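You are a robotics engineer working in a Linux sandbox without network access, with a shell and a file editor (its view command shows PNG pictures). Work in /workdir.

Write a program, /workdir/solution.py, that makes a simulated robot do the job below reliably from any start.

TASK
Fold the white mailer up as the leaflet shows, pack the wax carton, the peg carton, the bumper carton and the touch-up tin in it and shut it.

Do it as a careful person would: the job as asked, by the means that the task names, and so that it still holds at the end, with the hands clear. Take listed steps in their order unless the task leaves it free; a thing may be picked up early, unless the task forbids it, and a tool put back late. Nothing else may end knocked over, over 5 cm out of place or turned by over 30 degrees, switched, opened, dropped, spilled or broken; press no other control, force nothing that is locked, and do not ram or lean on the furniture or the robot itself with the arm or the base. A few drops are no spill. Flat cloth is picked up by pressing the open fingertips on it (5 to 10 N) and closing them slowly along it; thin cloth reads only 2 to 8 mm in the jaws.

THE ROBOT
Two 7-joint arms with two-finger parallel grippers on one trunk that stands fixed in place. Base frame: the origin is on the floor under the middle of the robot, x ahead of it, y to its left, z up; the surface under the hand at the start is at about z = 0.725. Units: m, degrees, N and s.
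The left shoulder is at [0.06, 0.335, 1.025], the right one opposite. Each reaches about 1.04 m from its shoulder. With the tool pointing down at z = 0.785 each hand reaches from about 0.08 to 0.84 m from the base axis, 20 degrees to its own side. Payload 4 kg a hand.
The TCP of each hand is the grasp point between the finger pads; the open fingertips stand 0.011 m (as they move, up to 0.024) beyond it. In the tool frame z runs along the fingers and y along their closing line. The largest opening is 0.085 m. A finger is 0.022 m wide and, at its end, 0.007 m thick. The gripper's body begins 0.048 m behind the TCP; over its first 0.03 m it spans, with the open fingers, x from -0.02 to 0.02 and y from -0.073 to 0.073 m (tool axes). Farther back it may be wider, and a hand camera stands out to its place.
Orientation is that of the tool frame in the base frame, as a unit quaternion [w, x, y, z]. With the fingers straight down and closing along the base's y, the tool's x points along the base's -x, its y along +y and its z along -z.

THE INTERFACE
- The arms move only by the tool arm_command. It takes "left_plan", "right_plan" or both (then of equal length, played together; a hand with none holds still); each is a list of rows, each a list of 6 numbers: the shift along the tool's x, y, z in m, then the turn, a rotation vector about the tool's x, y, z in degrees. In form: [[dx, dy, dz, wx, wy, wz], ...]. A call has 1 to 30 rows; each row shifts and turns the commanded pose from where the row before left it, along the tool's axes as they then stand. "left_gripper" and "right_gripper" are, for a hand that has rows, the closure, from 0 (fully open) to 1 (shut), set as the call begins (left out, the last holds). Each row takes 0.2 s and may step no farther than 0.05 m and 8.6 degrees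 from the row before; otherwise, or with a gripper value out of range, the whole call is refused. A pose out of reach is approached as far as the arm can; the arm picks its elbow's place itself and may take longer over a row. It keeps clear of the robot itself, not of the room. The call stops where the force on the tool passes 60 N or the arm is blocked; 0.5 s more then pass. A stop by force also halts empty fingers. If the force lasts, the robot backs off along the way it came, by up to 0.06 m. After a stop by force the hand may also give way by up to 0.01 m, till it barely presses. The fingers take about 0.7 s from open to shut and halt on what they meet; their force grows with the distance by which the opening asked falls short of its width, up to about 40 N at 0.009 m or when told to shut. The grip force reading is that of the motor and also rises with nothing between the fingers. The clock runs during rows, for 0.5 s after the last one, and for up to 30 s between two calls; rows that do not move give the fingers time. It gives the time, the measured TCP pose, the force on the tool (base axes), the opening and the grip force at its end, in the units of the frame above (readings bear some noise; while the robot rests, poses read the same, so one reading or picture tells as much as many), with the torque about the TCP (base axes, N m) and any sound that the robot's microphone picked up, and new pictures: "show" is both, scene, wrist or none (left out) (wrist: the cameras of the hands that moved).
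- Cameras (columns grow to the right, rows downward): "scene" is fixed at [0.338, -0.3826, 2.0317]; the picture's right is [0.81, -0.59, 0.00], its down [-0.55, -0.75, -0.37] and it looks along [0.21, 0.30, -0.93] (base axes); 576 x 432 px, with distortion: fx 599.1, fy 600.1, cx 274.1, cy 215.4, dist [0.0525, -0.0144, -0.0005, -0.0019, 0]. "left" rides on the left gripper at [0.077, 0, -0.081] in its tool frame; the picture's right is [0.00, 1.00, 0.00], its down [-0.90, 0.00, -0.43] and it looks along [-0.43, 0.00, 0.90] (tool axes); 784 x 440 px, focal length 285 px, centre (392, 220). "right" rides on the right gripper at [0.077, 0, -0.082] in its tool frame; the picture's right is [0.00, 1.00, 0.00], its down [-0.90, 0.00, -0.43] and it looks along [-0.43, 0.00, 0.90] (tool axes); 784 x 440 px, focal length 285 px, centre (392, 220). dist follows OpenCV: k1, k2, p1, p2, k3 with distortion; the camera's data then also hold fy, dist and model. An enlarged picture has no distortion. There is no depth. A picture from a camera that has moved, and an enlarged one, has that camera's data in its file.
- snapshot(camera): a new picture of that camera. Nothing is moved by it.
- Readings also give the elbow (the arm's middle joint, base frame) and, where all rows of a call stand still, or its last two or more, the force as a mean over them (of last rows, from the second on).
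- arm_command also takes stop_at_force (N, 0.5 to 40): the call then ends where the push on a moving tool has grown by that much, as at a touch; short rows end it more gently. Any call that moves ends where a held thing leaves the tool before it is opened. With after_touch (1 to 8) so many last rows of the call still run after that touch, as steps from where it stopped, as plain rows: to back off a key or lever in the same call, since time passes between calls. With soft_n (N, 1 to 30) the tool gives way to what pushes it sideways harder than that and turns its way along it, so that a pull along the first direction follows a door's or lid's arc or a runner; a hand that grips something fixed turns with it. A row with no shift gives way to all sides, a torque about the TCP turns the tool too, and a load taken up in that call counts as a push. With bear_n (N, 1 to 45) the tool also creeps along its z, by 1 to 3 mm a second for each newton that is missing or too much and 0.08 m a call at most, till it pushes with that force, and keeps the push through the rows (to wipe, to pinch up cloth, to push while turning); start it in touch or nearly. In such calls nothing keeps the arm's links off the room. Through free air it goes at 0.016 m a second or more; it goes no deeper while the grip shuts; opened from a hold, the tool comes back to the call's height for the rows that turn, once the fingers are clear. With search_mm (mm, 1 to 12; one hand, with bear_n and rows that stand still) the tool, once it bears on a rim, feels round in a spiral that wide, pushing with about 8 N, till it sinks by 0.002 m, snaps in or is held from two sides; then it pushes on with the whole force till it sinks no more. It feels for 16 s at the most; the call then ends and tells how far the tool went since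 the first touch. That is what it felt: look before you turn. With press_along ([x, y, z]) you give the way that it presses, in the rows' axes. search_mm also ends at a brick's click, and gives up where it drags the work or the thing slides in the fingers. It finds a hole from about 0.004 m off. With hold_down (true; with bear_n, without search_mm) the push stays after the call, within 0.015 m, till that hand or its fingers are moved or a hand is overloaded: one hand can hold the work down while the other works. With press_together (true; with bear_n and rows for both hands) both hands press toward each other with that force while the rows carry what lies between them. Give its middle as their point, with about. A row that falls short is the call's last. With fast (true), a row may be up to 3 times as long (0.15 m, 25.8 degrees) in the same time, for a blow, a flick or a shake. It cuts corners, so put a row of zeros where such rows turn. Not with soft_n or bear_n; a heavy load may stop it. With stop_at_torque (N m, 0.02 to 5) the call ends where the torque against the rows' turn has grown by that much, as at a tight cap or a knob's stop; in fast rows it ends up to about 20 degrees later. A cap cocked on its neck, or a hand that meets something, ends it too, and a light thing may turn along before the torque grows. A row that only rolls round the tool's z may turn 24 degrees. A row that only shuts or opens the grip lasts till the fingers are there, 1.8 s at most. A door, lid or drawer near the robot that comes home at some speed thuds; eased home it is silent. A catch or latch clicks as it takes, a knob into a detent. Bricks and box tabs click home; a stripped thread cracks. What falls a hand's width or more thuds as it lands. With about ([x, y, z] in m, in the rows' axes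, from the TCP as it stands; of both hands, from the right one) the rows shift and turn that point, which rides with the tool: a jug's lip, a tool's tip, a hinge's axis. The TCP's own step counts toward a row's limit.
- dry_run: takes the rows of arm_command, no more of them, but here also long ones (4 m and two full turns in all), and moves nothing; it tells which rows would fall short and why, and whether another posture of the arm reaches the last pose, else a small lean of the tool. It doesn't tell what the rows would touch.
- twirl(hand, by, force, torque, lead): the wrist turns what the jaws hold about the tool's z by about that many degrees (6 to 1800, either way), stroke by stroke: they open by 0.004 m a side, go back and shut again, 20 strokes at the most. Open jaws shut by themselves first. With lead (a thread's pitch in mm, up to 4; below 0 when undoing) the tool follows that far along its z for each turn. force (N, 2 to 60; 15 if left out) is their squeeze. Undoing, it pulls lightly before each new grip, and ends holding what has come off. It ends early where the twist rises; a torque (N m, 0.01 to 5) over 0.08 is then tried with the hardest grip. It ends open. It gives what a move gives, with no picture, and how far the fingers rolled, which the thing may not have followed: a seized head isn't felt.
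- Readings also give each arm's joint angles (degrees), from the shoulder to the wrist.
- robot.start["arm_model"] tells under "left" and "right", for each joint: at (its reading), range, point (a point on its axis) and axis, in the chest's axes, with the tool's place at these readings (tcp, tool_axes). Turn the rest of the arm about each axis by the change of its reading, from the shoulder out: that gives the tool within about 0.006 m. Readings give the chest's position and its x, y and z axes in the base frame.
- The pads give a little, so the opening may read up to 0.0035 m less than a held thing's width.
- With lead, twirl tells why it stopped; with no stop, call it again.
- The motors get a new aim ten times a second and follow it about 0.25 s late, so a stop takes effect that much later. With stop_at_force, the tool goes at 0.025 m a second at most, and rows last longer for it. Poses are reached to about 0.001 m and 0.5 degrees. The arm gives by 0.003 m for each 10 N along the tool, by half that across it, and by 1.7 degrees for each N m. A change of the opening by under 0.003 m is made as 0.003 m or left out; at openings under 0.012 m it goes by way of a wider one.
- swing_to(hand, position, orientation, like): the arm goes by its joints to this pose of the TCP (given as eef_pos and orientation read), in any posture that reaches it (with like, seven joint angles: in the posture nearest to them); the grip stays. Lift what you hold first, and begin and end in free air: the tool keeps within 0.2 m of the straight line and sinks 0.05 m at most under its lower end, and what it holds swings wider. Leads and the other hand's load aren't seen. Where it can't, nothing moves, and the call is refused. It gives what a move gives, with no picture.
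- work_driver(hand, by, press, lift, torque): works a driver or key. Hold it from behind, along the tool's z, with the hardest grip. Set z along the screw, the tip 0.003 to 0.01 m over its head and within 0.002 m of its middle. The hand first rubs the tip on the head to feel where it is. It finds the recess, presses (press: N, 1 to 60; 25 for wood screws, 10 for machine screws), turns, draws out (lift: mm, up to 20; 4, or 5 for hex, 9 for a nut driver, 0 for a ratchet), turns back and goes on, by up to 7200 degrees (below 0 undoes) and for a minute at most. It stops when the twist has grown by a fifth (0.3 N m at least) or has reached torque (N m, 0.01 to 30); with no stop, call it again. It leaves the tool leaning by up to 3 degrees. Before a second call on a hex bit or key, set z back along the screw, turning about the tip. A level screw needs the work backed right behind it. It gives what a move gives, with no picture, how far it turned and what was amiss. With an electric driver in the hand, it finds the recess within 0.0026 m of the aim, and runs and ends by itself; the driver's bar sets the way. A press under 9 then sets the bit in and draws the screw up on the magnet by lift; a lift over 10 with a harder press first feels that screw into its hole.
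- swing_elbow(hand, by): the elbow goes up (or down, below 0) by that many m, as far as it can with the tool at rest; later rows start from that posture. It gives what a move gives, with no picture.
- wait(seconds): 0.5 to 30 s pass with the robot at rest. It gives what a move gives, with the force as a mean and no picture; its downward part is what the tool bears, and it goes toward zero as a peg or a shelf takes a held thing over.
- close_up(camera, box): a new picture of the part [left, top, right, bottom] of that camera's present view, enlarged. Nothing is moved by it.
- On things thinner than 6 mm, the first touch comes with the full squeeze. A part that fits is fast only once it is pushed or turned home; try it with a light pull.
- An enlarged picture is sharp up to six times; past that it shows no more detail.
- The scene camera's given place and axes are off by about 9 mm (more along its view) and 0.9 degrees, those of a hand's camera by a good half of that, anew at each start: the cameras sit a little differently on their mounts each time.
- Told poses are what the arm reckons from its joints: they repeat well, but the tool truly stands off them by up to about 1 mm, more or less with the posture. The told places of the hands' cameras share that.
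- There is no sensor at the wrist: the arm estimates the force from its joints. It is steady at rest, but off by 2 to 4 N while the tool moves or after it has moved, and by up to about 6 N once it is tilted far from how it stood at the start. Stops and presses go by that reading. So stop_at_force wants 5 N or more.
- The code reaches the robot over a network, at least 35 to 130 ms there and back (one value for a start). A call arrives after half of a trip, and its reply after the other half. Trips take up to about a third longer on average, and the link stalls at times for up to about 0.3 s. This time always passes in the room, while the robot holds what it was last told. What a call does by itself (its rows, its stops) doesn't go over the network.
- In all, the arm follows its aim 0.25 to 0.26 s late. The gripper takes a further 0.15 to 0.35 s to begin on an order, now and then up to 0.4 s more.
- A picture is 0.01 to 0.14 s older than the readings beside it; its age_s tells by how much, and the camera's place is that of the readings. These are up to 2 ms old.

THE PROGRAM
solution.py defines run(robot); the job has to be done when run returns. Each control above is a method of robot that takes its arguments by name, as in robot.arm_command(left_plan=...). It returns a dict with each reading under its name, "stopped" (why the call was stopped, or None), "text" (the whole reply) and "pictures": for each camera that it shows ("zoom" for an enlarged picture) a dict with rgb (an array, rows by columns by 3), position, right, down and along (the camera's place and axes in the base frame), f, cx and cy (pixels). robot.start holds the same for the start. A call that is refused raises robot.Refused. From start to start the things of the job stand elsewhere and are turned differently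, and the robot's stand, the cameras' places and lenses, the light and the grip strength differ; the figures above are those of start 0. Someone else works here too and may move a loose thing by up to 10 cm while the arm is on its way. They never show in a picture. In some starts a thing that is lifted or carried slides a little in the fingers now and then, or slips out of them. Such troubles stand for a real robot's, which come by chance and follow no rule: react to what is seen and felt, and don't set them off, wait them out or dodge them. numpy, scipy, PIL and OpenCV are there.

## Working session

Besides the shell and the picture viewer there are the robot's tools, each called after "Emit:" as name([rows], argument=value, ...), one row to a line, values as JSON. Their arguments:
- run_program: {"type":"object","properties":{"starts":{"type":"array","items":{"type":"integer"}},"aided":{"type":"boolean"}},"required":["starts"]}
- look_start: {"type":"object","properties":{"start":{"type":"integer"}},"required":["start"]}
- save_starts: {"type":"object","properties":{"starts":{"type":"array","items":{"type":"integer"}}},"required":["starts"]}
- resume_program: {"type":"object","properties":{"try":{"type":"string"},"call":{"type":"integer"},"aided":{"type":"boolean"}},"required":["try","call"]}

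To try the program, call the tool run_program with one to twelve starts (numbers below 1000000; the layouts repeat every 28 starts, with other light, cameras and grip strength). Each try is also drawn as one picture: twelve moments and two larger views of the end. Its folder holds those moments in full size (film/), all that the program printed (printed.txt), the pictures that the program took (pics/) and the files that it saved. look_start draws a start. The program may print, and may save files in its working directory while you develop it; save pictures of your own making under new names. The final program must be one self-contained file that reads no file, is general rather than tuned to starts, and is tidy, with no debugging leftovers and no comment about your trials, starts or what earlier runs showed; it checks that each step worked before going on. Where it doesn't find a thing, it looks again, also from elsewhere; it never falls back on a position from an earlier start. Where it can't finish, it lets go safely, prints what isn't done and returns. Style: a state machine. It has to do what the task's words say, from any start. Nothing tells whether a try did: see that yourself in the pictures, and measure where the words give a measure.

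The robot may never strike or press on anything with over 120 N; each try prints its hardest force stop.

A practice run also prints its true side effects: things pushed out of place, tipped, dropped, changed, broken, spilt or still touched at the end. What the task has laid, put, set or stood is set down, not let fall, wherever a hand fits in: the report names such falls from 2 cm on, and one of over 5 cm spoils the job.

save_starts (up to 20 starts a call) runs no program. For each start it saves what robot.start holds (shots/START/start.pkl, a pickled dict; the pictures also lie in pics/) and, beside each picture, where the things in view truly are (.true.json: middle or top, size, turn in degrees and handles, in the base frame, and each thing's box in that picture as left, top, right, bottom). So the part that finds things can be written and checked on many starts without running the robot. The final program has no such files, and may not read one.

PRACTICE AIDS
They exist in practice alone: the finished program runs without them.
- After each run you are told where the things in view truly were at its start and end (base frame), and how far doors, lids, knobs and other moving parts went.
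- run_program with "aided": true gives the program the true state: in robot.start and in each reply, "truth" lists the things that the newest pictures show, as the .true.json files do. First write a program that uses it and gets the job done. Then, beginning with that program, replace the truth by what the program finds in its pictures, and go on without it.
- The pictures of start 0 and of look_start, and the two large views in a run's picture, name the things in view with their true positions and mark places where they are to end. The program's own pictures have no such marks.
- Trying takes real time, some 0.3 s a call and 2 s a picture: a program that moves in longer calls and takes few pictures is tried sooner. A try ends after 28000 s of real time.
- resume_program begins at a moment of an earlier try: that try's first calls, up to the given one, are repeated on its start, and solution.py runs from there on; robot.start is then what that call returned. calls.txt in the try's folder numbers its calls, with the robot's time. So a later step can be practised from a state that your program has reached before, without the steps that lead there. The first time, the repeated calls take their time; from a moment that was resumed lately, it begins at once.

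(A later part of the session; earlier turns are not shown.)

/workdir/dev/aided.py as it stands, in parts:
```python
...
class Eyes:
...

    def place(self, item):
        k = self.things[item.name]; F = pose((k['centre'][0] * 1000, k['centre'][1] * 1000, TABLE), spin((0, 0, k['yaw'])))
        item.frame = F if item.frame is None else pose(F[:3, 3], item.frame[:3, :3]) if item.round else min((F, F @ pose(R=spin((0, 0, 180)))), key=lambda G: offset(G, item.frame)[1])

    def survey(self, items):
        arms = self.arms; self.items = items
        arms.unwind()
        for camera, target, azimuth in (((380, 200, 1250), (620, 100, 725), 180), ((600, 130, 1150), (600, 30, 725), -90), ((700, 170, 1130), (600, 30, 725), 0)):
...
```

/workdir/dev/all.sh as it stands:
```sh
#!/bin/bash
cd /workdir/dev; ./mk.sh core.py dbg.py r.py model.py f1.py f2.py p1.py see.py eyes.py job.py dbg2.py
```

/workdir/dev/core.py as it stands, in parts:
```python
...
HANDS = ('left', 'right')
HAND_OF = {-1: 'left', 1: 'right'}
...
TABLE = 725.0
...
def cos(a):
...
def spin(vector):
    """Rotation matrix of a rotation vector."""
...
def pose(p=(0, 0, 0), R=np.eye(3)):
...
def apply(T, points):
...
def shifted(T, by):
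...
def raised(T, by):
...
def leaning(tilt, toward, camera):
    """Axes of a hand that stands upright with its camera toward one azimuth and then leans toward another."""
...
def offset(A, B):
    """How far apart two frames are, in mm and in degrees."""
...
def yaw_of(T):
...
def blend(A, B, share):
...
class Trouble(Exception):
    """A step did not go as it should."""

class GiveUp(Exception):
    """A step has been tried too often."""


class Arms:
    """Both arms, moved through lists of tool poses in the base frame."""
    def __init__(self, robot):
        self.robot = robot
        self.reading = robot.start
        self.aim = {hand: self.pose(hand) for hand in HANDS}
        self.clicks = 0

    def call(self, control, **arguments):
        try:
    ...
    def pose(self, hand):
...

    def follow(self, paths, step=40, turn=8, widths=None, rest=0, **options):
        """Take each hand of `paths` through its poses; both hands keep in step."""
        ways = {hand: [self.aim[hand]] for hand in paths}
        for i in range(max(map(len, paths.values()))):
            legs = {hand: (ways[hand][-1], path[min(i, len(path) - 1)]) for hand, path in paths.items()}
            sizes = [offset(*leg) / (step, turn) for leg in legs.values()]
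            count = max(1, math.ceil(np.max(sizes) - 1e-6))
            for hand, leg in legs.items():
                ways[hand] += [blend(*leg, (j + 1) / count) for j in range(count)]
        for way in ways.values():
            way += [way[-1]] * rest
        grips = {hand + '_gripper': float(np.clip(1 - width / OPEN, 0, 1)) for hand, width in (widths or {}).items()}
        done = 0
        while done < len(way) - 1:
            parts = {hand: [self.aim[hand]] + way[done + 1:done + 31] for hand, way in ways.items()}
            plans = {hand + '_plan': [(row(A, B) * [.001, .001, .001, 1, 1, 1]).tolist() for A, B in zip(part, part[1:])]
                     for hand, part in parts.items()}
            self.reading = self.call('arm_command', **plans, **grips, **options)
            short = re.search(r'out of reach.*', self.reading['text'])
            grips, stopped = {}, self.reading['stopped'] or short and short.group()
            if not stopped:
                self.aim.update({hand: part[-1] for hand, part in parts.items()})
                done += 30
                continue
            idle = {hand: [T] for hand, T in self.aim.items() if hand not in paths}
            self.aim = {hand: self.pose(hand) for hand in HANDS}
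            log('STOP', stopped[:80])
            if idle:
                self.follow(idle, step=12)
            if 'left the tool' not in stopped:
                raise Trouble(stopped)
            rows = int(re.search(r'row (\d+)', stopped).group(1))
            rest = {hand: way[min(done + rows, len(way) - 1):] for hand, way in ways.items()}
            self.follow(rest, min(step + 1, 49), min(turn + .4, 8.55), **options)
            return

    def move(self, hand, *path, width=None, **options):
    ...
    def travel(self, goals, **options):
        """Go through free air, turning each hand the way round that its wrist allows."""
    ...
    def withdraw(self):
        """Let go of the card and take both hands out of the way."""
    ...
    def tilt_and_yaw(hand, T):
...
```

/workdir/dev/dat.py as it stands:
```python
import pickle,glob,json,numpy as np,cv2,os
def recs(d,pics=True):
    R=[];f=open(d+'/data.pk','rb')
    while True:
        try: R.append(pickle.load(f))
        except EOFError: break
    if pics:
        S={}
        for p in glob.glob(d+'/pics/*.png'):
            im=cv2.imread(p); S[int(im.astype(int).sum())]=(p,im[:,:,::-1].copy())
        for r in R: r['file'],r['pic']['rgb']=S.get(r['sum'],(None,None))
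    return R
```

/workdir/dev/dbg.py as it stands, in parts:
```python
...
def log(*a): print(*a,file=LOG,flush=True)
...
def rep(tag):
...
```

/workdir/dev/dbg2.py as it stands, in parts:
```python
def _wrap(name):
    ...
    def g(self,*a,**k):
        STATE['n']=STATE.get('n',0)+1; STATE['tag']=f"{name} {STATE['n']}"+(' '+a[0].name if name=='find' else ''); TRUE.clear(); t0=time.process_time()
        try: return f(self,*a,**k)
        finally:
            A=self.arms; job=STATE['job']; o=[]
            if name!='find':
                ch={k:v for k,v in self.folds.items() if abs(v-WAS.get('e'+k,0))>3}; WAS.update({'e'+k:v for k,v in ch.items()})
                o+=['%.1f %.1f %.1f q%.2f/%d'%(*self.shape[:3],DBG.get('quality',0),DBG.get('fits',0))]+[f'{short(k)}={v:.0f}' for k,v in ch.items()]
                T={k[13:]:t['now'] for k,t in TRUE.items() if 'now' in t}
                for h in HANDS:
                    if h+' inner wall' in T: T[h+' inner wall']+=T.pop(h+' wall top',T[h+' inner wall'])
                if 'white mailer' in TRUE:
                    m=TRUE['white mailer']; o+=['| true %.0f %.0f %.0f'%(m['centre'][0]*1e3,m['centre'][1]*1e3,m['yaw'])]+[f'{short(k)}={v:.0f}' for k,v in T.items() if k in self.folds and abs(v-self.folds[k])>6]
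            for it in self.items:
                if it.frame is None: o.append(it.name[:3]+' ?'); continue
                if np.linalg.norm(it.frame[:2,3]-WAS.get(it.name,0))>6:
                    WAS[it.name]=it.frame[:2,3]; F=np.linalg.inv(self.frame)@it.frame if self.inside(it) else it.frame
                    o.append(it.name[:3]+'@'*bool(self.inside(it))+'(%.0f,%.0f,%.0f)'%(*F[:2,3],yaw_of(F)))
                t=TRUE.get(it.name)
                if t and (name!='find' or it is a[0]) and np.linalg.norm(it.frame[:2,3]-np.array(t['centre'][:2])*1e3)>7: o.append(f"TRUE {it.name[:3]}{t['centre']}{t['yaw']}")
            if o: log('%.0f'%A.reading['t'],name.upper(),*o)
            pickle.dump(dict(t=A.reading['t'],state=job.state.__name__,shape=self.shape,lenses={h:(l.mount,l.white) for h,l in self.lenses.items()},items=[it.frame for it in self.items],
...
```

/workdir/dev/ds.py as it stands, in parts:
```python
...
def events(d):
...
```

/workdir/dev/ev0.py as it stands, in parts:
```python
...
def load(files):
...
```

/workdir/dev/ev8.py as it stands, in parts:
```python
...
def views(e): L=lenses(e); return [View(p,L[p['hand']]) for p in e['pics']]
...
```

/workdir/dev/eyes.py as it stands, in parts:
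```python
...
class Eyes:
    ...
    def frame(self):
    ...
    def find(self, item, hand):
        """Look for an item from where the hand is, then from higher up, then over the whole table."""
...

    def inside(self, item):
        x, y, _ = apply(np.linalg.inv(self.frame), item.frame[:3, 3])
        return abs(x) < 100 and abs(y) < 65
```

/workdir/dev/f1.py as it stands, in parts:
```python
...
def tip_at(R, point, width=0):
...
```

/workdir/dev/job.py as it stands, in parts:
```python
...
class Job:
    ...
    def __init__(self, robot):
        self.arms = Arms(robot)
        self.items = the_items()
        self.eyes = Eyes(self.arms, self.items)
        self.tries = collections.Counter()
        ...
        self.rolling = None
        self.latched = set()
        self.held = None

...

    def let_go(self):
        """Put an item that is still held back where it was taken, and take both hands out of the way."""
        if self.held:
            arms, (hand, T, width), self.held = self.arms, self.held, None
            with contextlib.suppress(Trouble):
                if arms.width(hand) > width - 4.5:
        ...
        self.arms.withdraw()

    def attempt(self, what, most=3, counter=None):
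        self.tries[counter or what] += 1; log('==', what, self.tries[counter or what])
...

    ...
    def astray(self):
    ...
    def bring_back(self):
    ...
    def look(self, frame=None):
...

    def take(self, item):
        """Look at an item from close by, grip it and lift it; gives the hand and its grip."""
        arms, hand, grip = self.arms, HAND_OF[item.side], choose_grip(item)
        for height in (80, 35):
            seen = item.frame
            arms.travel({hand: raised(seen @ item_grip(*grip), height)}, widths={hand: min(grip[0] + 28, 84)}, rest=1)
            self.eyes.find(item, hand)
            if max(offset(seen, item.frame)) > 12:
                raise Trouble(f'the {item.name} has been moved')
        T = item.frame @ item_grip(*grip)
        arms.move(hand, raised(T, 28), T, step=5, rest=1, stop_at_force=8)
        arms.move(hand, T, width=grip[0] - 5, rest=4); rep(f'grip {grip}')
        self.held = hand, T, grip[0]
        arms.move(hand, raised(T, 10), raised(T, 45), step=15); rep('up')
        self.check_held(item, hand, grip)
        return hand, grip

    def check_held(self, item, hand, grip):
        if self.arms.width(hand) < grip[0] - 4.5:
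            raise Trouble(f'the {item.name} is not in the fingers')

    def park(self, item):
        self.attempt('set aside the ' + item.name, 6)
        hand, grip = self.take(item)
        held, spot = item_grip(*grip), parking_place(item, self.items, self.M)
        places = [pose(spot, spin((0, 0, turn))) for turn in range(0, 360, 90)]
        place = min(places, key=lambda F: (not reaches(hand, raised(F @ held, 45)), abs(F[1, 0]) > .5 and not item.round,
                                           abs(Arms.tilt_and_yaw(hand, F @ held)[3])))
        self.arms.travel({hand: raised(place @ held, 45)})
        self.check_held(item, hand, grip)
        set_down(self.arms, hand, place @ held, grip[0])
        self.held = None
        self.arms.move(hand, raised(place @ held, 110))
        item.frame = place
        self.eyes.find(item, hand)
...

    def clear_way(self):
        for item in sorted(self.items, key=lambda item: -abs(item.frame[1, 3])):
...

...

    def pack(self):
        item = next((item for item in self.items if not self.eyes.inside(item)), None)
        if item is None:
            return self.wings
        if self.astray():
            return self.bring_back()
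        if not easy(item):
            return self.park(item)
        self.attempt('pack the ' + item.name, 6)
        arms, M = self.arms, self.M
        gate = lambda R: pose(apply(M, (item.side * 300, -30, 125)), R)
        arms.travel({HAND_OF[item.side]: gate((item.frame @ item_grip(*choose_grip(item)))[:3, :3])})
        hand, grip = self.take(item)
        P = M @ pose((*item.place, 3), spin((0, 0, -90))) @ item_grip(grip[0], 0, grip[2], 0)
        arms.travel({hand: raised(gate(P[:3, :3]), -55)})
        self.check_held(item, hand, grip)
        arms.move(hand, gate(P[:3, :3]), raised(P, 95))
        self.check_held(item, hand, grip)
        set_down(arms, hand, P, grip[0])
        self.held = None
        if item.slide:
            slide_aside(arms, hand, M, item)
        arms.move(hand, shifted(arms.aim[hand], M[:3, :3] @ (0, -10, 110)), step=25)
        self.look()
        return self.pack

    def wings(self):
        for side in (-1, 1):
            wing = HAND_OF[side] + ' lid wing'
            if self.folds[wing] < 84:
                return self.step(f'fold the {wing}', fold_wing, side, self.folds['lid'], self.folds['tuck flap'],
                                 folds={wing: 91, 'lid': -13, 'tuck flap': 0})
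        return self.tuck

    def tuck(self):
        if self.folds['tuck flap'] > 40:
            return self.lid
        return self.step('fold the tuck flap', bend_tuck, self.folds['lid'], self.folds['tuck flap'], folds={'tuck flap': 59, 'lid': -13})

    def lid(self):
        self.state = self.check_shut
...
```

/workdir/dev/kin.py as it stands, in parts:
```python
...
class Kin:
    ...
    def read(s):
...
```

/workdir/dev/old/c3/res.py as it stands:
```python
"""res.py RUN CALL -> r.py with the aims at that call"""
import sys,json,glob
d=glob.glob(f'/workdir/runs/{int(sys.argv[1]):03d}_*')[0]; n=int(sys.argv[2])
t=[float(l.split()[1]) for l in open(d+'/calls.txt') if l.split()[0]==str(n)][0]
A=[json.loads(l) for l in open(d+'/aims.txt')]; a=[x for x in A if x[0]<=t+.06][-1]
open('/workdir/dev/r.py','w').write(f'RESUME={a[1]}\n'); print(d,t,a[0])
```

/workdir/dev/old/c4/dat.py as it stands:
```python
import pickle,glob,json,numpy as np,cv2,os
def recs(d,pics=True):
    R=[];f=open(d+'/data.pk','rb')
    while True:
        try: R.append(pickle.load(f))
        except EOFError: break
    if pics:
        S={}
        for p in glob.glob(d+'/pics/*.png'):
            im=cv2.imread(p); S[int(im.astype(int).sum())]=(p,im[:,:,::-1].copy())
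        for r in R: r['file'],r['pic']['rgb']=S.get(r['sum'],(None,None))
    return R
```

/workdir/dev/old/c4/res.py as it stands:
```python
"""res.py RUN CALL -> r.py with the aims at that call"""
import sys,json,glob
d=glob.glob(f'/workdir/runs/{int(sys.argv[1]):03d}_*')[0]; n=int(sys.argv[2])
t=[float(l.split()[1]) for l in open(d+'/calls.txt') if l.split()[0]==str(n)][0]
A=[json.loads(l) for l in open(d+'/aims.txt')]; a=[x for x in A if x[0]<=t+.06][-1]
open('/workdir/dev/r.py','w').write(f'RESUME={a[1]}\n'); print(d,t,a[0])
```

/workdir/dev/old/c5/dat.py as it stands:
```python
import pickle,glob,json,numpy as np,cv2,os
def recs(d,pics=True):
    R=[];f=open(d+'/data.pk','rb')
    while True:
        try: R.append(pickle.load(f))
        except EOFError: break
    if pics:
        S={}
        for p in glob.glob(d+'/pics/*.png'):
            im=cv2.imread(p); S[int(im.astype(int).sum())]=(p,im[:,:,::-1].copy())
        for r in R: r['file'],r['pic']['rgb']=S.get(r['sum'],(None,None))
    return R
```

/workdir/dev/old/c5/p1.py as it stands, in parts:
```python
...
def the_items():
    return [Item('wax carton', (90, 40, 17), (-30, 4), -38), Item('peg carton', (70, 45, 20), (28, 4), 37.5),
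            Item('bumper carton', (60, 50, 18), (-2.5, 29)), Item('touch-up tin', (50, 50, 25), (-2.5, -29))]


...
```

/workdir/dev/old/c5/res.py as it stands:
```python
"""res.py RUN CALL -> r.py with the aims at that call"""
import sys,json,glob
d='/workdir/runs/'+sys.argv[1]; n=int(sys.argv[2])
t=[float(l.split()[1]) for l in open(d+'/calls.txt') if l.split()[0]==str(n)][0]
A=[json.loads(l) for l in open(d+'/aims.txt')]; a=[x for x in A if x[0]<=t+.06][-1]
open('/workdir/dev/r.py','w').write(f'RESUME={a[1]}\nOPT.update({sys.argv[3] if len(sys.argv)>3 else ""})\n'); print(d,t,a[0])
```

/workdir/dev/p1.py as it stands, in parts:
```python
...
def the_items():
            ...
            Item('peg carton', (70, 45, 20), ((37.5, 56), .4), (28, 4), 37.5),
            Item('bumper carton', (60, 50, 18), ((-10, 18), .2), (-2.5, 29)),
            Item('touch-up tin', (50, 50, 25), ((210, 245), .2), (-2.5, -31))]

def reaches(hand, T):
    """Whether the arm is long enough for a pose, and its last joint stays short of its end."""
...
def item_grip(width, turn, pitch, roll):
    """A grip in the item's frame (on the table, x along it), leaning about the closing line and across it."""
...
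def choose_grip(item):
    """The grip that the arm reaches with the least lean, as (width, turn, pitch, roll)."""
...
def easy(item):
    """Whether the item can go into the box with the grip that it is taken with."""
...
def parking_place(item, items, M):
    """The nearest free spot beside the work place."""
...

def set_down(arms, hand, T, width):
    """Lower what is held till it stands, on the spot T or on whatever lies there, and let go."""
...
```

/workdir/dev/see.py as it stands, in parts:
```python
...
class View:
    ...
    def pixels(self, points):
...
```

```bash
cd /workdir/dev; python3 - <<'E'
def sub(f,a,b):
    s=open(f).read(); assert s.count(a)==1,(f,a,s.count(a)); open(f,'w').write(s.replace(a,b))
sub('p1.py',"(-2.5, 29))","(-2.5, 31))")
sub('p1.py',"(-2.5, -31))","(-2.5, -29))")
s=open('p1.py').read()
s=s[:s.index('def set_down')]+'''def lower(arms, hand, T):
    """Go gently down to T, or till the hand touches something; gives the pose reached."""
    with contextlib.suppress(Touch):
        arms.move(hand, T, step=5, rest=1, stop_at_force=9)
    return arms.aim[hand]


def set_down(arms, hand, T, width):
    """Lower what is held till it stands, on the spot T or on whatever lies there, and let go."""
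    arms.move(hand, raised(T, 32), step=20, rest=1)
    T = lower(arms, hand, T)
    rep('down')
    arms.move(hand, T, width=width + 8, rest=3)
    arms.move(hand, raised(T, 35), step=15)


def slide_aside(arms, hand, M, item):
    """Push an item that lies in the box toward a side wall, where the open hand has no room."""
    way = np.sign(item.slide)
    start = item.place[0] - way * (item.size[1] / 2 + 11)
    at = lambda x, z: M @ tip_at(leaning(0, 0, -90), (start + x, item.place[1], z))
    arms.move(hand, at(-way * 12, 45), width=0, rest=3)
    arms.move(hand, at(-way * 12, 8), step=5, stop_at_force=9)
    arms.move(hand, at(item.slide, 8), at(item.slide - way * 6, 8), step=10); rep('slid')


def drag(arms, hand, M, start, goal):
    """Press the shut fingers on an item that lies too near a wall for a grip, and draw it to `goal` in the mailer's frame."""
    R = leaning(12, 0 if goal[0] > start[0] else 180, -90)
    at = lambda point, z: M @ tip_at(R, (*point, z))
    arms.travel({hand: at(start, 130)}, widths={hand: 0})
    arms.move(hand, at(start, 65), rest=1)
    T = raised(lower(arms, hand, at(start, 8)), -4); rep('on top %.0f' % (T[2, 3] - TABLE - 20))
    end = shifted(T, M[:3, :2] @ np.subtract(goal, start))
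    arms.move(hand, T, T, end, step=8, rest=1); rep('dragged')
    arms.move(hand, raised(end, 10), raised(end, 110), step=25)
'''
open('p1.py','w').write(s)
sub('core.py','''class GiveUp(''','''class Touch(Trouble):
    """A gentle move has met something."""


class GiveUp(''')
sub('core.py',"                raise Trouble(stopped)\n","                raise (Touch if 'as was asked' in stopped else Trouble)(stopped)\n")
sub('eyes.py','''    def inside(self, item):
        x, y, _ = apply(np.linalg.inv(self.frame), item.frame[:3, 3])
        return abs(x) < 100 and abs(y) < 65
''','''    def place(self, item):
        """Where an item lies in the mailer's frame."""
        return apply(np.linalg.inv(self.frame), item.frame[:3, 3])[:2]

    def inside(self, item):
        return all(abs(self.place(item)) < (104, 67))
''')
s=open('job.py').read()
a=s.index('    def pack(self):'); b=s.index('    def wings(self):')
s=s[:a]+'''    def pack(self):
        item = next((item for item in self.items if not (item in self.packed and self.eyes.inside(item))), None)
        if item is None:
            return self.wings
        if self.astray():
            return self.bring_back()
        hand, place = HAND_OF[item.side], self.eyes.place(item)
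        if self.eyes.inside(item):
            self.put_right(item, hand, place)
        elif all(abs(place) < (200, 130)):
            self.attempt(f'draw the {item.name} away from the mailer')
            drag(self.arms, hand, self.M, place, (item.side * 260, place[1]))
        elif easy(item):
            self.carry_in(item, hand)
        else:
            return self.park(item)
        self.look()
        return self.pack

    def carry_in(self, item, hand):
        self.attempt('pack the ' + item.name, 6)
        arms, M = self.arms, self.M
        gate = lambda R: pose(apply(M, (item.side * 300, -30, 125)), R)
        arms.travel({hand: gate((item.frame @ item_grip(*choose_grip(item)))[:3, :3])})
        hand, grip = self.take(item)
        P = M @ pose((*item.place, 3), spin((0, 0, -90))) @ item_grip(grip[0], 0, grip[2], 0)
        arms.travel({hand: raised(gate(P[:3, :3]), -55)})
        self.check_held(item, hand, grip)
        arms.move(hand, gate(P[:3, :3]), raised(P, 95))
        self.check_held(item, hand, grip)
        set_down(arms, hand, P, grip[0])
        self.held = None
        self.stow(item, hand)

    def put_right(self, item, hand, place):
        """Draw an item that has slipped into the box to its place; if it will not come, it is left where it lies."""
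        self.tries[item] += 1; log('== put right', item.name, place)
        if self.tries[item] > 3:
            self.packed.add(item)
        elif math.dist(place, item.place) > 12:
            drag(self.arms, hand, self.M, place, item.place)
        else:
            self.arms.travel({hand: self.M @ tip_at(leaning(0, 0, -90), (*item.place, 130))}, widths={hand: 0})
            self.stow(item, hand)

    def stow(self, item, hand):
        if item.slide:
            slide_aside(self.arms, hand, self.M, item)
        self.arms.move(hand, shifted(self.arms.aim[hand], self.M[:3, :3] @ (0, -10, 110)), step=25)
        self.packed.add(item)

'''+s[b:]
s=s.replace("self.latched = set()\n","self.latched, self.packed = set(), set()\n")
open('job.py','w').write(s)
s=open('dbg2.py').read()
s+='''
_move=Arms.move
def _mv(self,hand,*path,**k):
    D=OPT.get('drops'); job=STATE['job']
    if D and job.held and len(path)==2 and not k and job.state==job.pack:
        x=D.pop(0)
        if x is not None:
            f=lambda T:abs(apply(np.linalg.inv(job.M),T[:3,3])[0]); A,B=path; T=blend(A,B,(f(A)-x)/(f(A)-f(B)))
            _move(self,hand,A,T); w=job.held[2]; _move(self,hand,T,B,width=w+12); _move(self,hand,B,width=w-6,rest=2); log('DROPPED at',x); return
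    _move(self,hand,*path,**k)
Arms.move=_mv
'''
s=s.replace('''o.append(f"TRUE {it.name[:3]}{t['centre']}{t['yaw']}")''','''o.append(f"TRUE {it.name[:3]}{(apply(np.linalg.inv(self.frame),np.array(t['centre'])*1e3)).round().astype(int).tolist()}{t['yaw']-self.shape[2]:.0f}")''')
s=s.replace("np.array(t['centre'][:2])*1e3)>7:","np.array(t['centre'][:2])*1e3)+abs(t['centre'][2]*1e3-726.5-it.size[2]/2)>8:")
open('dbg2.py','w').write(s)
E
grep -h -m1 "changed by as much" ../runs/052_start95/trace.txt | cut -c100-400; grep -B1 -m1 "pack the wax" ../runs/052_start103/log.txt | cut -c1-60; grep -B1 -m1 "pack the wax" ../runs/052_start108/log.txt | cut -c1-60; cat ../runs/052_start103/data.pk | python3 -c "
import sys,pickle
r=pickle.load(sys.stdin.buffer); print([t for t in r['truth'] if 'carton' in t['name']])"
```

```text
0.0] stopped in row 6 (right hand): the force on the tool changed by as much as was asked; the commanded pose now lies on the row's line, as far along as the tool got
548 LOOK 506.5 -4.8 -91.8 q0.85/1 L=-21 RFE=90 RBE=90 ROW=90
== pack the wax carton 1
564 LOOK 506.4 -5.5 -91.0 q0.86/1 RFE=90 RBE=90 ROW=89 RIW=1
== pack the wax carton 1
[{'name': 'wax carton', 'centre': [0.772, 0.29, 0.733], 'size': [0.09, 0.04, 0.017], 'yaw': -150.0, 'tilt': 0, 'foot_top_z': [0.725, 0.742]}, {'name': 'peg carton', 'centre': [0.577, 0.382, 0.735], 'size': [0.07, 0.045, 0.02], 'yaw': -46.0, 'tilt': 0, 'foot_top_z': [0.725, 0.745]}, {'name': 'bumper carton', 'centre': [0.733, -0.36, 0.734], 'size': [0.06, 0.05, 0.018], 'yaw': 154.0, 'tilt': 0, 'foot_top_z': [0.725, 0.743]}]
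```

```bash
cd /workdir/dev; python3 - <<'E'
s=open('dbg2.py').read()
s=s.replace("x=D.pop(0)","x=D.pop(next(i for i in job.items if i not in job.packed).name[:3],None)")
s=s.replace('''{t['yaw']-self.shape[2]:.0f}")''','''{t['yaw']-self.shape[2]:.0f}/{t['tilt']}")''')
open('dbg2.py','w').write(s)
E
python3 res.py 052_start103 548 "start='pack', drops=dict(wax=170,peg=150,bum=190,tou=160), first=lambda job:setattr(job,'wings',None)"; ./all.sh
```

```text
/workdir/runs/052_start103 t 547.6 state roll_sides call ['280', '547.6', 's']
built
```

Emit:
resume_program(try="052_start103", call=280, aided=true)

```text
start 103: the program ran to its end; ended at 923 s after 222 calls; force stops 0; side effects: none; picture: runs/053_start103/film.png
truly, at the start (base frame, m): white mailer middle [0.571, -0.002, 0.726], turned -98.0 degrees; wax carton middle [0.772, 0.29, 0.733], turned -150.0 degrees; white mailer inside top [0.575, -0.003, 0.728], turned -98.0 degrees; peg carton middle [0.577, 0.382, 0.735], turned -46.0 degrees; bumper carton middle [0.733, -0.36, 0.734], turned 154.0 degrees; touch-up tin middle [0.618, -0.316, 0.737], turned 24.0 degrees; white mailer left front ear middle [0.491, 0.145, 0.726], turned to -0.0 degrees (shut 90.0, open 0.0); white mailer left wall top middle [0.595, 0.176, 0.726], turned to 0.0 degrees (shut 90.0, open 0.0); white mailer left inner wall middle [0.6, 0.212, 0.726], turned to 0.0 degrees (shut 90.0, open 0.0); white mailer left outer wall middle [0.59, 0.139, 0.726], turned to 0.0 degrees (shut 90.0, open 0.0); white mailer right inner wall middle [0.542, -0.217, 0.726], turned to 0.0 degrees (shut 90.0, open 0.0); white mailer right wall top middle [0.547, -0.181, 0.726], turned to 0.0 degrees (shut 90.0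, open 0.0); white mailer right outer wall middle [0.552, -0.144, 0.726], turned to 0.0 degrees (shut 90.0, open 0.0); white mailer right front ear middle [0.454, -0.123, 0.726], turned to -0.0 degrees (shut 90.0, open 0.0); white mailer front wall middle [0.471, 0.011, 0.726], turned to 0.0 degrees (shut 90.0, open 0.0); white mailer left back ear middle [0.687, 0.118, 0.726], turned to 0.0 degrees (shut 90.0, open 0.0)
truly, at the end (base frame, m): white mailer middle [0.507, -0.003, 0.726], turned -92.0 degrees; wax carton middle [0.514, 0.062, 0.736], turned 179.0 degrees; white mailer inside top [0.511, -0.003, 0.728], turned -92.0 degrees; peg carton middle [0.507, -0.067, 0.738], turned 177.0 degrees; bumper carton middle [0.538, -0.002, 0.737], turned 178.0 degrees; touch-up tin middle [0.477, 0.0, 0.74], turned 25.0 degrees; white mailer tuck flap middle [0.624, -0.007, 0.946], turned to 0.0 degrees (shut 90.0, open 0.0); white mailer right lid wing middle [0.587, -0.128, 0.858], turned to 5.9 degrees (shut 90.0, open 0.0); white mailer left lid wing middle [0.598, 0.117, 0.857], turned to 0.1 degrees (shut 90.0, open 0.0); white mailer lid middle [0.593, -0.006, 0.856], turned to -19.6 degrees (shut 90.0, open 0.0); white mailer right wall top middle [0.503, -0.108, 0.794], turned to 93.0 degrees (shut 90.0, open 0.0); white mailer left wall top middle [0.51, 0.102, 0.795], turned to 90.0 degrees (shut 90.0, open 0.0); white mailer right outer wall middle [0.503, -0.111, 0.761], turned to 89.6 degrees (shut 90.0, open 0.0); white mailer right inner wall middle [0.503, -0.104, 0.761], turned to 86.4 degrees (shut 90.0, open 0.0); white mailer left outer wall middle [0.51, 0.106, 0.761], turned to 89.6 degrees (shut 90.0, open 0.0); white mailer left inner wall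 middle [0.51, 0.099, 0.761], turned to 89.4 degrees (shut 90.0, open 0.0)
truly, parts that move: white mailer left front ear turns from 90 (shut) to 0 (open) degrees: -0 at the start, -76.5 to 157.8 on the way, 89.6 at the end; white mailer left wall top turns from 90 (shut) to 0 (open) degrees: 0 at the start, -0.1 to 92.1 on the way, 90 at the end; white mailer left inner wall turns from 90 (shut) to 0 (open) degrees: 0 at the start, 0 to 116.1 on the way, 89.4 at the end; white mailer left outer wall turns from 90 (shut) to 0 (open) degrees: 0 at the start, -0.5 to 90.3 on the way, 89.6 at the end; white mailer right inner wall turns from 90 (shut) to 0 (open) degrees: 0 at the start, 0 to 102.3 on the way, 86.4 at the end; white mailer right wall top turns from 90 (shut) to 0 (open) degrees: 0 at the start, -0.1 to 98.6 on the way, 93 at the end; white mailer right outer wall turns from 90 (shut) to 0 (open) degrees: 0 at the start, -0.2 to 90.4 on the way, 89.6 at the end; white mailer right front ear turns from 90 (shut) to 0 (open) degrees: -0 at the start, -76.5 to 157.3 on the way, 89.6 at the end
```

```bash
cd /workdir/runs; grep -v -E "get on|grip \(| up \||left the tool|changed by" 053_start103/log.txt | sed -E 's/LOOK.*\| true [-0-9]+ [-0-9]+ [-0-9]+/LOOK/' | cut -c1-170
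```

```text
== pack the wax carton 1
552 FIND wax(771,290,30) peg(578,383,134) bum(734,-360,-26) tou(600,-341,0)
DROPPED at 170
!! TROUBLE the wax carton is not in the fingers
583 LOOK wax(499,163,-3)
== draw the wax carton away from the mailer 1
  592 on top 17 | l:w0.0/28 thud
  595 dragged | l:w0.0/28 d[-1,-2,-4] F[-3,0,8] 
604 LOOK wax(503,253,-1)
== pack the wax carton 2
  625 down | l:w39.1/16 
  634 slid | l:w0.0/28 
643 LOOK LFE=90 wax@(-65,6,90)
== pack the peg carton 1
DROPPED at 150
!! TROUBLE the peg carton is not in the fingers
681 LOOK peg(505,146,172)
== draw the peg carton away from the mailer 1
  690 on top 20 | l:w0.0/27 
  694 dragged | l:w0.0/27 d[-1,0,-4] F[0,2,8] 
703 LOOK 506.7 -1.5 -91.9 q0.81/1 peg(507,259,171)
== pack the peg carton 2
  723 down | l:w44.4/17 
  732 slid | l:w0.0/28 
741 LOOK peg@(62,4,-95)
== pack the bumper carton 1
DROPPED at 190
!! TROUBLE the bumper carton is not in the fingers
776 LOOK bum(494,-190,0)
== draw the bumper carton away from the mailer 1
  784 on top 18 | r:w0.0/20 thud
  788 dragged | r:w0.0/20 d[0,0,-4] F[-3,0,7] 
797 LOOK bum(494,-243,0)
== pack the bumper carton 2
  819 down | r:w49.2/16 
831 LOOK bum@(-3,32,91)
== pack the touch-up tin 1
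DROPPED at 160
!! TROUBLE the touch-up tin is not in the fingers
865 LOOK tou(511,-154,0)
== draw the touch-up tin away from the mailer 1
  874 on top 25 | r:w0.0/28 thud
  878 dragged | r:w0.0/28 d[1,-1,-4] F[-4,-1,6] 
888 LOOK tou(508,-264,0)
== pack the touch-up tin 2
  910 down | r:w48.8/21 
923 LOOK wax@(-58,7,84) TRUE wax[-66, 5, 11]271/0 tou@(-3,-31,92)
END 4 troubles, state None
```

```bash
cd /workdir/dev; python3 res.py 052_start103 548 "start='pack', drops=dict(wax=120,peg=100,bum=121,tou=118), first=lambda job:setattr(job,'wings',None)"; ./all.sh; cat > drop.sh <<'E'
#!/bin/bash
d=$(ls -d /workdir/runs/[0-9]* | tail -1); echo $d; grep -v -E "get on|grip \(| up \||left the tool|changed by| down \|| slid \|" $d/log.txt | sed -E 's/LOOK.*\| true [-0-9]+ [-0-9]+ [-0-9]+/LOOK/' | cut -c1-190; cat $d/printed.txt
E
chmod +x drop.sh
```

```text
/workdir/runs/052_start103 t 547.6 state roll_sides call ['280', '547.6', 's']
built
```

Emit:
resume_program(try="052_start103", call=280, aided=true)

```text
start 103: the program ran to its end; ended at 926 s after 221 calls; force stops 0; side effects: kit pins was dropped, not set down; kit paint was dropped, not set down; peg carton was let fall 8 cm into its place; touch-up tin was let fall 8 cm into its place; picture: runs/054_start103/film.png
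truly, at the start (base frame, m): white mailer middle [0.571, -0.002, 0.726], turned -98.0 degrees; wax carton middle [0.772, 0.29, 0.733], turned -150.0 degrees; white mailer inside top [0.575, -0.003, 0.728], turned -98.0 degrees; peg carton middle [0.577, 0.382, 0.735], turned -46.0 degrees; bumper carton middle [0.733, -0.36, 0.734], turned 154.0 degrees; touch-up tin middle [0.618, -0.316, 0.737], turned 24.0 degrees; white mailer left front ear middle [0.491, 0.145, 0.726], turned to -0.0 degrees (shut 90.0, open 0.0); white mailer left wall top middle [0.595, 0.176, 0.726], turned to 0.0 degrees (shut 90.0, open 0.0); white mailer left inner wall middle [0.6, 0.212, 0.726], turned to 0.0 degrees (shut 90.0, open 0.0); white mailer left outer wall middle [0.59, 0.139, 0.726], turned to 0.0 degrees (shut 90.0, open 0.0); white mailer right inner wall middle [0.542, -0.217, 0.726], turned to 0.0 degrees (shut 90.0, open 0.0); white mailer right wall top middle [0.547, -0.181, 0.726], turned to 0.0 degrees (shut 90.0, open 0.0); white mailer right outer wall middle [0.552, -0.144, 0.726], turned to 0.0 degrees (shut 90.0, open 0.0); white mailer right front ear middle [0.454, -0.123, 0.726], turned to -0.0 degrees (shut 90.0, open 0.0); white mailer front wall middle [0.471, 0.011, 0.726], turned to 0.0 degrees (shut 90.0, open 0.0); white mailer left back ear middle [0.687, 0.118, 0.726], turned to 0.0 degrees (shut 90.0, open 0.0)
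truly, at the end (base frame, m): white mailer middle [0.507, -0.001, 0.726], turned -92.0 degrees; wax carton middle [0.51, 0.071, 0.736], turned -180.0 degrees; white mailer inside top [0.511, -0.001, 0.728], turned -92.0 degrees; peg carton middle [0.5, 0.03, 0.746], turned -180.0 degrees; bumper carton middle [0.536, -0.008, 0.749], turned 179.0 degrees; touch-up tin middle [0.473, -0.208, 0.737], turned -37.0 degrees; white mailer tuck flap middle [0.624, -0.005, 0.946], turned to 0.0 degrees (shut 90.0, open 0.0); white mailer left lid wing middle [0.598, 0.118, 0.857], turned to 0.1 degrees (shut 90.0, open 0.0); white mailer right lid wing middle [0.587, -0.126, 0.858], turned to 5.9 degrees (shut 90.0, open 0.0); white mailer lid middle [0.594, -0.004, 0.856], turned to -19.5 degrees (shut 90.0, open 0.0); white mailer left wall top middle [0.511, 0.104, 0.795], turned to 90.0 degrees (shut 90.0, open 0.0); white mailer right wall top middle [0.503, -0.106, 0.794], turned to 93.0 degrees (shut 90.0, open 0.0); white mailer left outer wall middle [0.511, 0.108, 0.761], turned to 89.6 degrees (shut 90.0, open 0.0); white mailer left inner wall middle [0.51, 0.1, 0.761], turned to 89.4 degrees (shut 90.0, open 0.0); white mailer right outer wall middle [0.503, -0.109, 0.761], turned to 89.6 degrees (shut 90.0, open 0.0); white mailer right inner wall middle [0.503, -0.102, 0.761], turned to 86.4 degrees (shut 90.0, open 0.0)
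truly, parts that move: white mailer left front ear turns from 90 (shut) to 0 (open) degrees: -0 at the start, -0 to 89.6 on the way, 89.6 at the end; white mailer left wall top turns from 90 (shut) to 0 (open) degrees: 0 at the start, 0 to 90.1 on the way, 90 at the end; white mailer left inner wall turns from 90 (shut) to 0 (open) degrees: 0 at the start, 0 to 89.4 on the way, 89.4 at the end; white mailer left outer wall turns from 90 (shut) to 0 (open) degrees: 0 at the start, 0 to 89.6 on the way, 89.6 at the end; white mailer right inner wall turns from 90 (shut) to 0 (open) degrees: 0 at the start, 0 to 86.4 on the way, 86.4 at the end; white mailer right wall top turns from 90 (shut) to 0 (open) degrees: 0 at the start, 0 to 93 on the way, 93 at the end; white mailer right outer wall turns from 90 (shut) to 0 (open) degrees: 0 at the start, 0 to 89.6 on the way, 89.6 at the end; white mailer right front ear turns from 90 (shut) to 0 (open) degrees: -0 at the start, -0 to 89.6 on the way, 89.6 at the end
Not done: the touch-up tin is nowhere to be seen
```

```bash
/workdir/dev/drop.sh
```

```text
/workdir/runs/054_start103
== pack the wax carton 1
552 FIND wax(771,290,30) peg(578,383,134) bum(734,-360,-26) tou(600,-341,0)
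DROPPED at 120
!! TROUBLE the wax carton is not in the fingers
583 LOOK wax(504,135,-2)
== draw the wax carton away from the mailer 1
  592 on top 17 | l:w0.0/28 
  596 dragged | l:w0.0/28 d[-2,-1,-4] 
606 LOOK 506.4 -5.4 -91.8 q0.86/1 wax(508,249,1)
== pack the wax carton 2
645 LOOK LFE=90 wax@(-66,6,92)
== pack the peg carton 1
DROPPED at 100
!! TROUBLE the peg carton is not in the fingers
686 LOOK LFE=90 peg@(-57,3,-88) TRUE peg[-62, -3, 30]269/0
== put right peg carton [-57.    2.7]
MISS left [2.3 0.2]
  695 on top 40 | l:w0.0/28 
  699 dragged | l:w0.0/29 
708 LOOK peg@(-34,-1,-91) TRUE peg[-34, -5, 24]271/33
== put right peg carton [-34.   -1.1]
  718 on top 33 | l:w0.0/27 
  721 dragged | l:w0.0/27 
MISS left [2.8 0.1]
731 LOOK wax@(-73,4,89) peg@(-29,-5,-86) TRUE peg[-30, -8, 22]272/25
== put right peg carton [-29.2  -5.3]
  740 on top 32 | l:w0.0/28 
  744 dragged | l:w0.0/28 
753 LOOK TRUE peg[-30, -8, 22]272/25
== put right peg carton [-29.9  -5.3]
762 LOOK TRUE peg[-30, -8, 22]272/25
== pack the bumper carton 1
DROPPED at 121
!! TROUBLE the bumper carton is not in the fingers
800 LOOK TRUE peg[-30, -8, 21]272/25 bum(505,-154,-8)
== draw the bumper carton away from the mailer 1
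  808 on top 18 | r:w0.0/28 
  812 dragged | r:w0.0/28 
822 LOOK 506.6 -1.6 -92.0 q0.82/1 bum(503,-214,-9)
== pack the bumper carton 2
MISS right [3.1 0.5]
854 LOOK peg@(-35,-8,-72) TRUE peg[-31, -8, 21]-88/25 bum@(6,33,87) TRUE bum[5, 29, 24]271/150
== pack the touch-up tin 1
DROPPED at 118
!! TROUBLE the touch-up tin is not in the fingers
889 LOOK TRUE peg[-31, -8, 21]-88/25 TRUE bum[5, 29, 24]271/150 TRUE tou[208, -27, 12]55/180
== pack the touch-up tin 2
MISS right [2.3 0.5]
926 FIND TRUE tou[208, -27, 12]55/180
END 4 troubles, state pack
Not done: the touch-up tin is nowhere to be seen
```

```bash
cd /workdir/dev; cat > /tmp/t.py <<'E'
import sys; sys.path.insert(0,'/workdir/dev')
from ev8 import *
import ds
E=ds.events('/workdir/runs/054_start103')
print([(e['tag'],len(e['pics'])) for e in E][-5:])
e=E[-2]; V=views(e); t=e['truth']['touch-up tin']; c=np.array(t['centre'])*1000; ims=[]
for v,p in zip(V,e['pics']):
    x,y=v.pixels(c).astype(int); ims.append(cv2.resize(np.pad(p['rgb'],((60,60),(60,60),(0,0)))[y:y+120,x:x+120],None,fx=2,fy=2))
top=np.hstack(ims); ims=[]; c=np.array(e['truth']['bumper carton']['centre'])*1000
for v,p in zip(V,e['pics']):
    x,y=v.pixels(c).astype(int); ims.append(cv2.resize(np.pad(p['rgb'],((60,60),(60,60),(0,0)))[y:y+120,x:x+120],None,fx=2,fy=2))
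cv2.imwrite('/tmp/a.png',np.vstack([top,np.hstack(ims)])[...,::-1])
E
python3 /tmp/t.py
```

```text
[('look', 4), ('find touch-up tin', 1), ('find touch-up tin', 1), ('look', 4), ('find touch-up tin', 12)]
```

View /tmp/a.png

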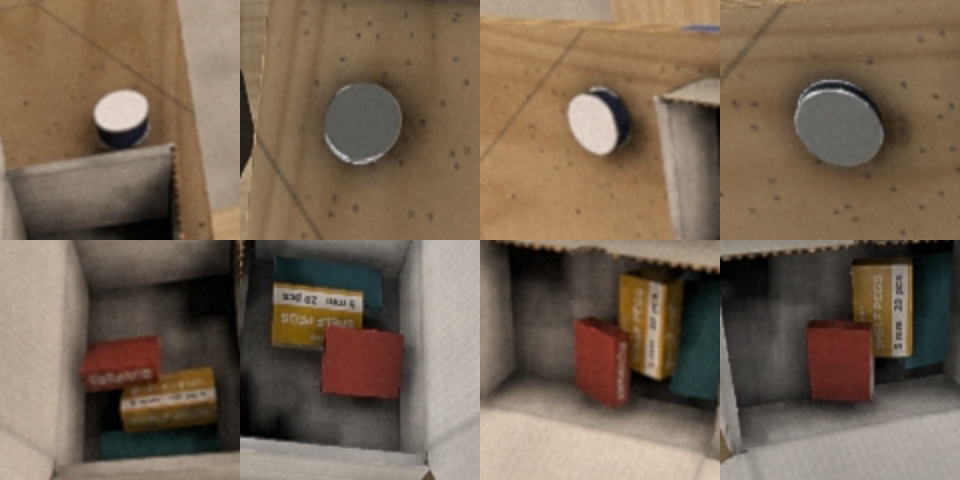

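```bash
cd /workdir/dev; python3 - <<'E'
def sub(f,a,b):
    s=open(f).read(); assert s.count(a)==1,(f,a,s.count(a)); open(f,'w').write(s.replace(a,b))
s=open('p1.py').read()
a=s.index('def set_down'); b=s.index('def slide_aside')
s=s[:a]+'''def set_down(arms, T):
    """Lower the load till it stands, on the spot T or on whatever lies there, and let go."""
    hand, width, _ = arms.load
    arms.move(hand, raised(T, 32), step=20, rest=1)
    T = lower(arms, hand, T)
    rep('down')
    arms.load = None
    arms.move(hand, T, width=width + 8, rest=3)
    arms.move(hand, raised(T, 35), step=15)


def put_back(arms):
    """Return the load, if it is still in the fingers, to where it was taken."""
    with contextlib.suppress(Trouble):
        if arms.load:
            hand, _, T = arms.load
            arms.move(hand, raised(arms.pose(hand), max(0, T[2, 3] + 100 - arms.pose(hand)[2, 3])), step=20)
            arms.travel({hand: raised(T, 100)})
            set_down(arms, T)
    arms.load = None


'''+s[b:]
a=s.index("    T = raised(lower(arms, hand, at(start, 8)), -4)")
s=s[:a]+'''    T = lower(arms, hand, at(start, 8)); rep('on top %.0f' % (T[2, 3] - TABLE - 23.5))
    way = np.subtract(goal, start)
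    arms.move(hand, T, T, shifted(T, M[:3, :2] @ way), step=max(2.5, np.linalg.norm(way) / 26), bear_n=9); rep('dragged')
    arms.aim[hand] = arms.pose(hand)
    arms.move(hand, raised(arms.aim[hand], 10), raised(arms.aim[hand], 110), step=25)
'''
open('p1.py','w').write(s)
sub('core.py',"        self.clicks = 0\n","        self.clicks = 0\n        self.load = None\n")
sub('core.py','''            self.reading = self.call('arm_command', **plans, **grips, **options)
''','''            self.reading = self.call('arm_command', **plans, **grips, **options)
            self.check_load()
''')
sub('core.py','''    def follow(self''','''    def check_load(self):
        """A load is (hand, width, where it was taken); the fingers close further once it has left them."""
        if self.load and ('left the tool' in self.reading['text'] or self.width(self.load[0]) < self.load[1] - 4):
            self.load, self.aim = None, {hand: self.pose(hand) for hand in HANDS}
            raise Trouble('the load is not in the fingers')

    def follow(self''')
s=open('job.py').read()
a=s.index('    def let_go(self):'); b=s.index('    def attempt(self')
s=s[:a]+'''    def let_go(self):
        put_back(self.arms)
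        self.arms.withdraw()

'''+s[b:]
a=s.index('    def take(self'); b=s.index('    def clear_way(self')
s=s[:a]+'''    def take(self, item):
        """Look at an item from close by, grip it and lift it; gives the hand and its grip."""
        arms, hand, grip = self.arms, HAND_OF[item.side], choose_grip(item)
        for height, slack in ((80, 25), (35, 12)):
            seen = item.frame
            arms.travel({hand: raised(seen @ item_grip(*grip), height)}, widths={hand: min(grip[0] + 28, 84)}, rest=1)
            self.eyes.find(item, hand)
            if max(offset(seen, item.frame)) > slack:
                raise Trouble(f'the {item.name} has been moved')
        T = item.frame @ item_grip(*grip)
        if self.eyes.inside(item):
            arms.move(hand, raised(T, 28), width=grip[0] + 14, rest=2)
        arms.move(hand, raised(T, 28), T, step=5, rest=1, stop_at_force=8)
        arms.move(hand, T, width=grip[0] - 5, rest=4); rep(f'grip {grip}')
        arms.load = hand, grip[0], T
        arms.move(hand, raised(T, 10), raised(T, 45), step=15); rep('up')
        return hand, grip

    def park(self, item):
        self.attempt('set aside the ' + item.name, 6)
        spot = parking_place(item, self.items, self.M)
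        hand, grip = self.take(item)
        held = item_grip(*grip)
        places = [pose(spot, spin((0, 0, turn))) for turn in range(0, 360, 90)]
        place = min(places, key=lambda F: (not reaches(hand, raised(F @ held, 45)), abs(F[1, 0]) > .5 and not item.round,
                                           abs(Arms.tilt_and_yaw(hand, F @ held)[3])))
        self.arms.travel({hand: raised(place @ held, 45)})
        set_down(self.arms, place @ held)
        self.arms.move(hand, raised(place @ held, 110))
        item.frame = place
        self.eyes.find(item, hand)
        return self.state

'''+s[b:]
a=s.index('    def carry_in(self'); b=s.index('    def wings(self')
s=s[:a]+'''    def box_pose(self, item, grip):
        return self.M @ pose((*item.place, 3), spin((0, 0, -90))) @ item_grip(grip[0], 0, grip[2], 0)

    def carry_in(self, item, hand):
        self.attempt('pack the ' + item.name, 6)
        gate = lambda T: pose(apply(self.M, (item.side * 300, -30, 125)), T[:3, :3])
        self.arms.travel({hand: gate(item.frame @ item_grip(*choose_grip(item)))})
        hand, grip = self.take(item)
        T = self.box_pose(item, grip)
        self.arms.travel({hand: raised(gate(T), -55)})
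        self.arms.move(hand, gate(T), raised(T, 95))
        self.stow(item, hand, grip)

    def put_right(self, item, hand, place):
        """An item that has slipped into the box is drawn to its place, lifted and set down anew; failing that, it stays as it lies."""
        self.tries[item] += 1; log('== put right', item.name, place)
        askew = not item.round and abs(cos(yaw_of(item.frame) - yaw_of(self.M))) > .45
        if self.tries[item] <= 5 and math.dist(place, item.place) > 15:
            drag(self.arms, hand, self.M, place, item.place)
        elif self.tries[item] <= 5 and not askew:
            self.stow(item, *self.take(item))
        else:
            self.packed.add(item)

    def stow(self, item, hand, grip):
        set_down(self.arms, self.box_pose(item, grip))
        if item.slide:
            slide_aside(self.arms, hand, self.M, item)
        self.arms.move(hand, shifted(self.arms.aim[hand], self.M[:3, :3] @ (0, -10, 110)), step=25)
        self.packed.add(item)

'''+s[b:]
s=s.replace("        self.held = None\n","")
open('job.py','w').write(s)
sub('dbg2.py',"if D and job.held and","if D and self.load and")
sub('dbg2.py',"w=job.held[2]; _move(self,hand,T,B,width=w+12); _move(self,hand,B,width=w-6,rest=2); log('DROPPED at',x); return","w=self.load[1]; _move(self,hand,T,width=w+12,rest=2); log('DROPPED at',x); _move(self,hand,B,width=w-6,rest=2); return")
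E
python3 res.py 052_start103 548 "start='pack', drops=dict(wax=72,peg=70,bum=65,tou=45), first=lambda job:setattr(job,'wings',None)"; ./all.sh
```

```text
/workdir/runs/052_start103 t 547.6 state roll_sides call ['280', '547.6', 's']
built
```

Emit:
resume_program(try="052_start103", call=280, aided=true)

```text
start 103: the program ran to its end; ended at 1356 s after 451 calls; force stops 0; side effects: kit wax was dropped, not set down; kit pins was dropped, not set down; kit bumpers was dropped, not set down; kit paint was dropped, not set down; wax carton was let fall 9 cm into its place; peg carton was let fall 9 cm into its place; picture: runs/055_start103/film.png
truly, at the start (base frame, m): white mailer middle [0.571, -0.002, 0.726], turned -98.0 degrees; wax carton middle [0.772, 0.29, 0.733], turned -150.0 degrees; white mailer inside top [0.575, -0.003, 0.728], turned -98.0 degrees; peg carton middle [0.577, 0.382, 0.735], turned -46.0 degrees; bumper carton middle [0.733, -0.36, 0.734], turned 154.0 degrees; touch-up tin middle [0.618, -0.316, 0.737], turned 24.0 degrees; white mailer left front ear middle [0.491, 0.145, 0.726], turned to -0.0 degrees (shut 90.0, open 0.0); white mailer left wall top middle [0.595, 0.176, 0.726], turned to 0.0 degrees (shut 90.0, open 0.0); white mailer left inner wall middle [0.6, 0.212, 0.726], turned to 0.0 degrees (shut 90.0, open 0.0); white mailer left outer wall middle [0.59, 0.139, 0.726], turned to 0.0 degrees (shut 90.0, open 0.0); white mailer right inner wall middle [0.542, -0.217, 0.726], turned to 0.0 degrees (shut 90.0, open 0.0); white mailer right wall top middle [0.547, -0.181, 0.726], turned to 0.0 degrees (shut 90.0, open 0.0); white mailer right outer wall middle [0.552, -0.144, 0.726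], turned to 0.0 degrees (shut 90.0, open 0.0); white mailer right front ear middle [0.454, -0.123, 0.726], turned to -0.0 degrees (shut 90.0, open 0.0); white mailer front wall middle [0.471, 0.011, 0.726], turned to 0.0 degrees (shut 90.0, open 0.0); white mailer left back ear middle [0.687, 0.118, 0.726], turned to 0.0 degrees (shut 90.0, open 0.0)
truly, at the end (base frame, m): white mailer middle [0.513, 0.028, 0.726], turned -91.0 degrees; wax carton middle [0.504, 0.108, 0.736], turned 179.0 degrees; white mailer inside top [0.517, 0.028, 0.728], turned -91.0 degrees; peg carton middle [0.51, 0.043, 0.738], turned -178.0 degrees; bumper carton middle [0.532, -0.013, 0.737], turned 178.0 degrees; touch-up tin middle [0.476, -0.011, 0.749], turned 35.0 degrees; white mailer tuck flap middle [0.634, 0.027, 0.945], turned to 0.0 degrees (shut 90.0, open 0.0); white mailer right lid wing middle [0.598, -0.095, 0.858], turned to 5.9 degrees (shut 90.0, open 0.0); white mailer left lid wing middle [0.604, 0.15, 0.857], turned to 0.1 degrees (shut 90.0, open 0.0); white mailer lid middle [0.602, 0.027, 0.856], turned to -20.0 degrees (shut 90.0, open 0.0); white mailer left wall top middle [0.515, 0.134, 0.795], turned to 82.4 degrees (shut 90.0, open 0.0); white mailer right wall top middle [0.512, -0.077, 0.794], turned to 93.0 degrees (shut 90.0, open 0.0); white mailer left inner wall middle [0.515, 0.13, 0.762], turned to 96.9 degrees (shut 90.0, open 0.0); white mailer left outer wall middle [0.515, 0.137, 0.761], turned to 89.6 degrees (shut 90.0, open 0.0); white mailer right outer wall middle [0.512, -0.08, 0.761], turned to 89.6 degrees (shut 90.0, open 0.0); white mailer right inner wall middle [0.512, -0.073, 0.761], turned to 86.4 degrees (shut 90.0, open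 0.0)
truly, parts that move: white mailer left front ear turns from 90 (shut) to 0 (open) degrees: -0 at the start, -0 to 89.6 on the way, 89.6 at the end; white mailer left wall top turns from 90 (shut) to 0 (open) degrees: 0 at the start, 0 to 90.1 on the way, 82.4 at the end; white mailer left inner wall turns from 90 (shut) to 0 (open) degrees: 0 at the start, 0 to 96.9 on the way, 96.9 at the end; white mailer left outer wall turns from 90 (shut) to 0 (open) degrees: 0 at the start, 0 to 89.9 on the way, 89.6 at the end; white mailer right inner wall turns from 90 (shut) to 0 (open) degrees: 0 at the start, 0 to 86.4 on the way, 86.4 at the end; white mailer right wall top turns from 90 (shut) to 0 (open) degrees: 0 at the start, 0 to 93 on the way, 93 at the end; white mailer right outer wall turns from 90 (shut) to 0 (open) degrees: 0 at the start, 0 to 89.6 on the way, 89.6 at the end; white mailer right front ear turns from 90 (shut) to 0 (open) degrees: -0 at the start, -0 to 89.6 on the way, 89.6 at the end
```

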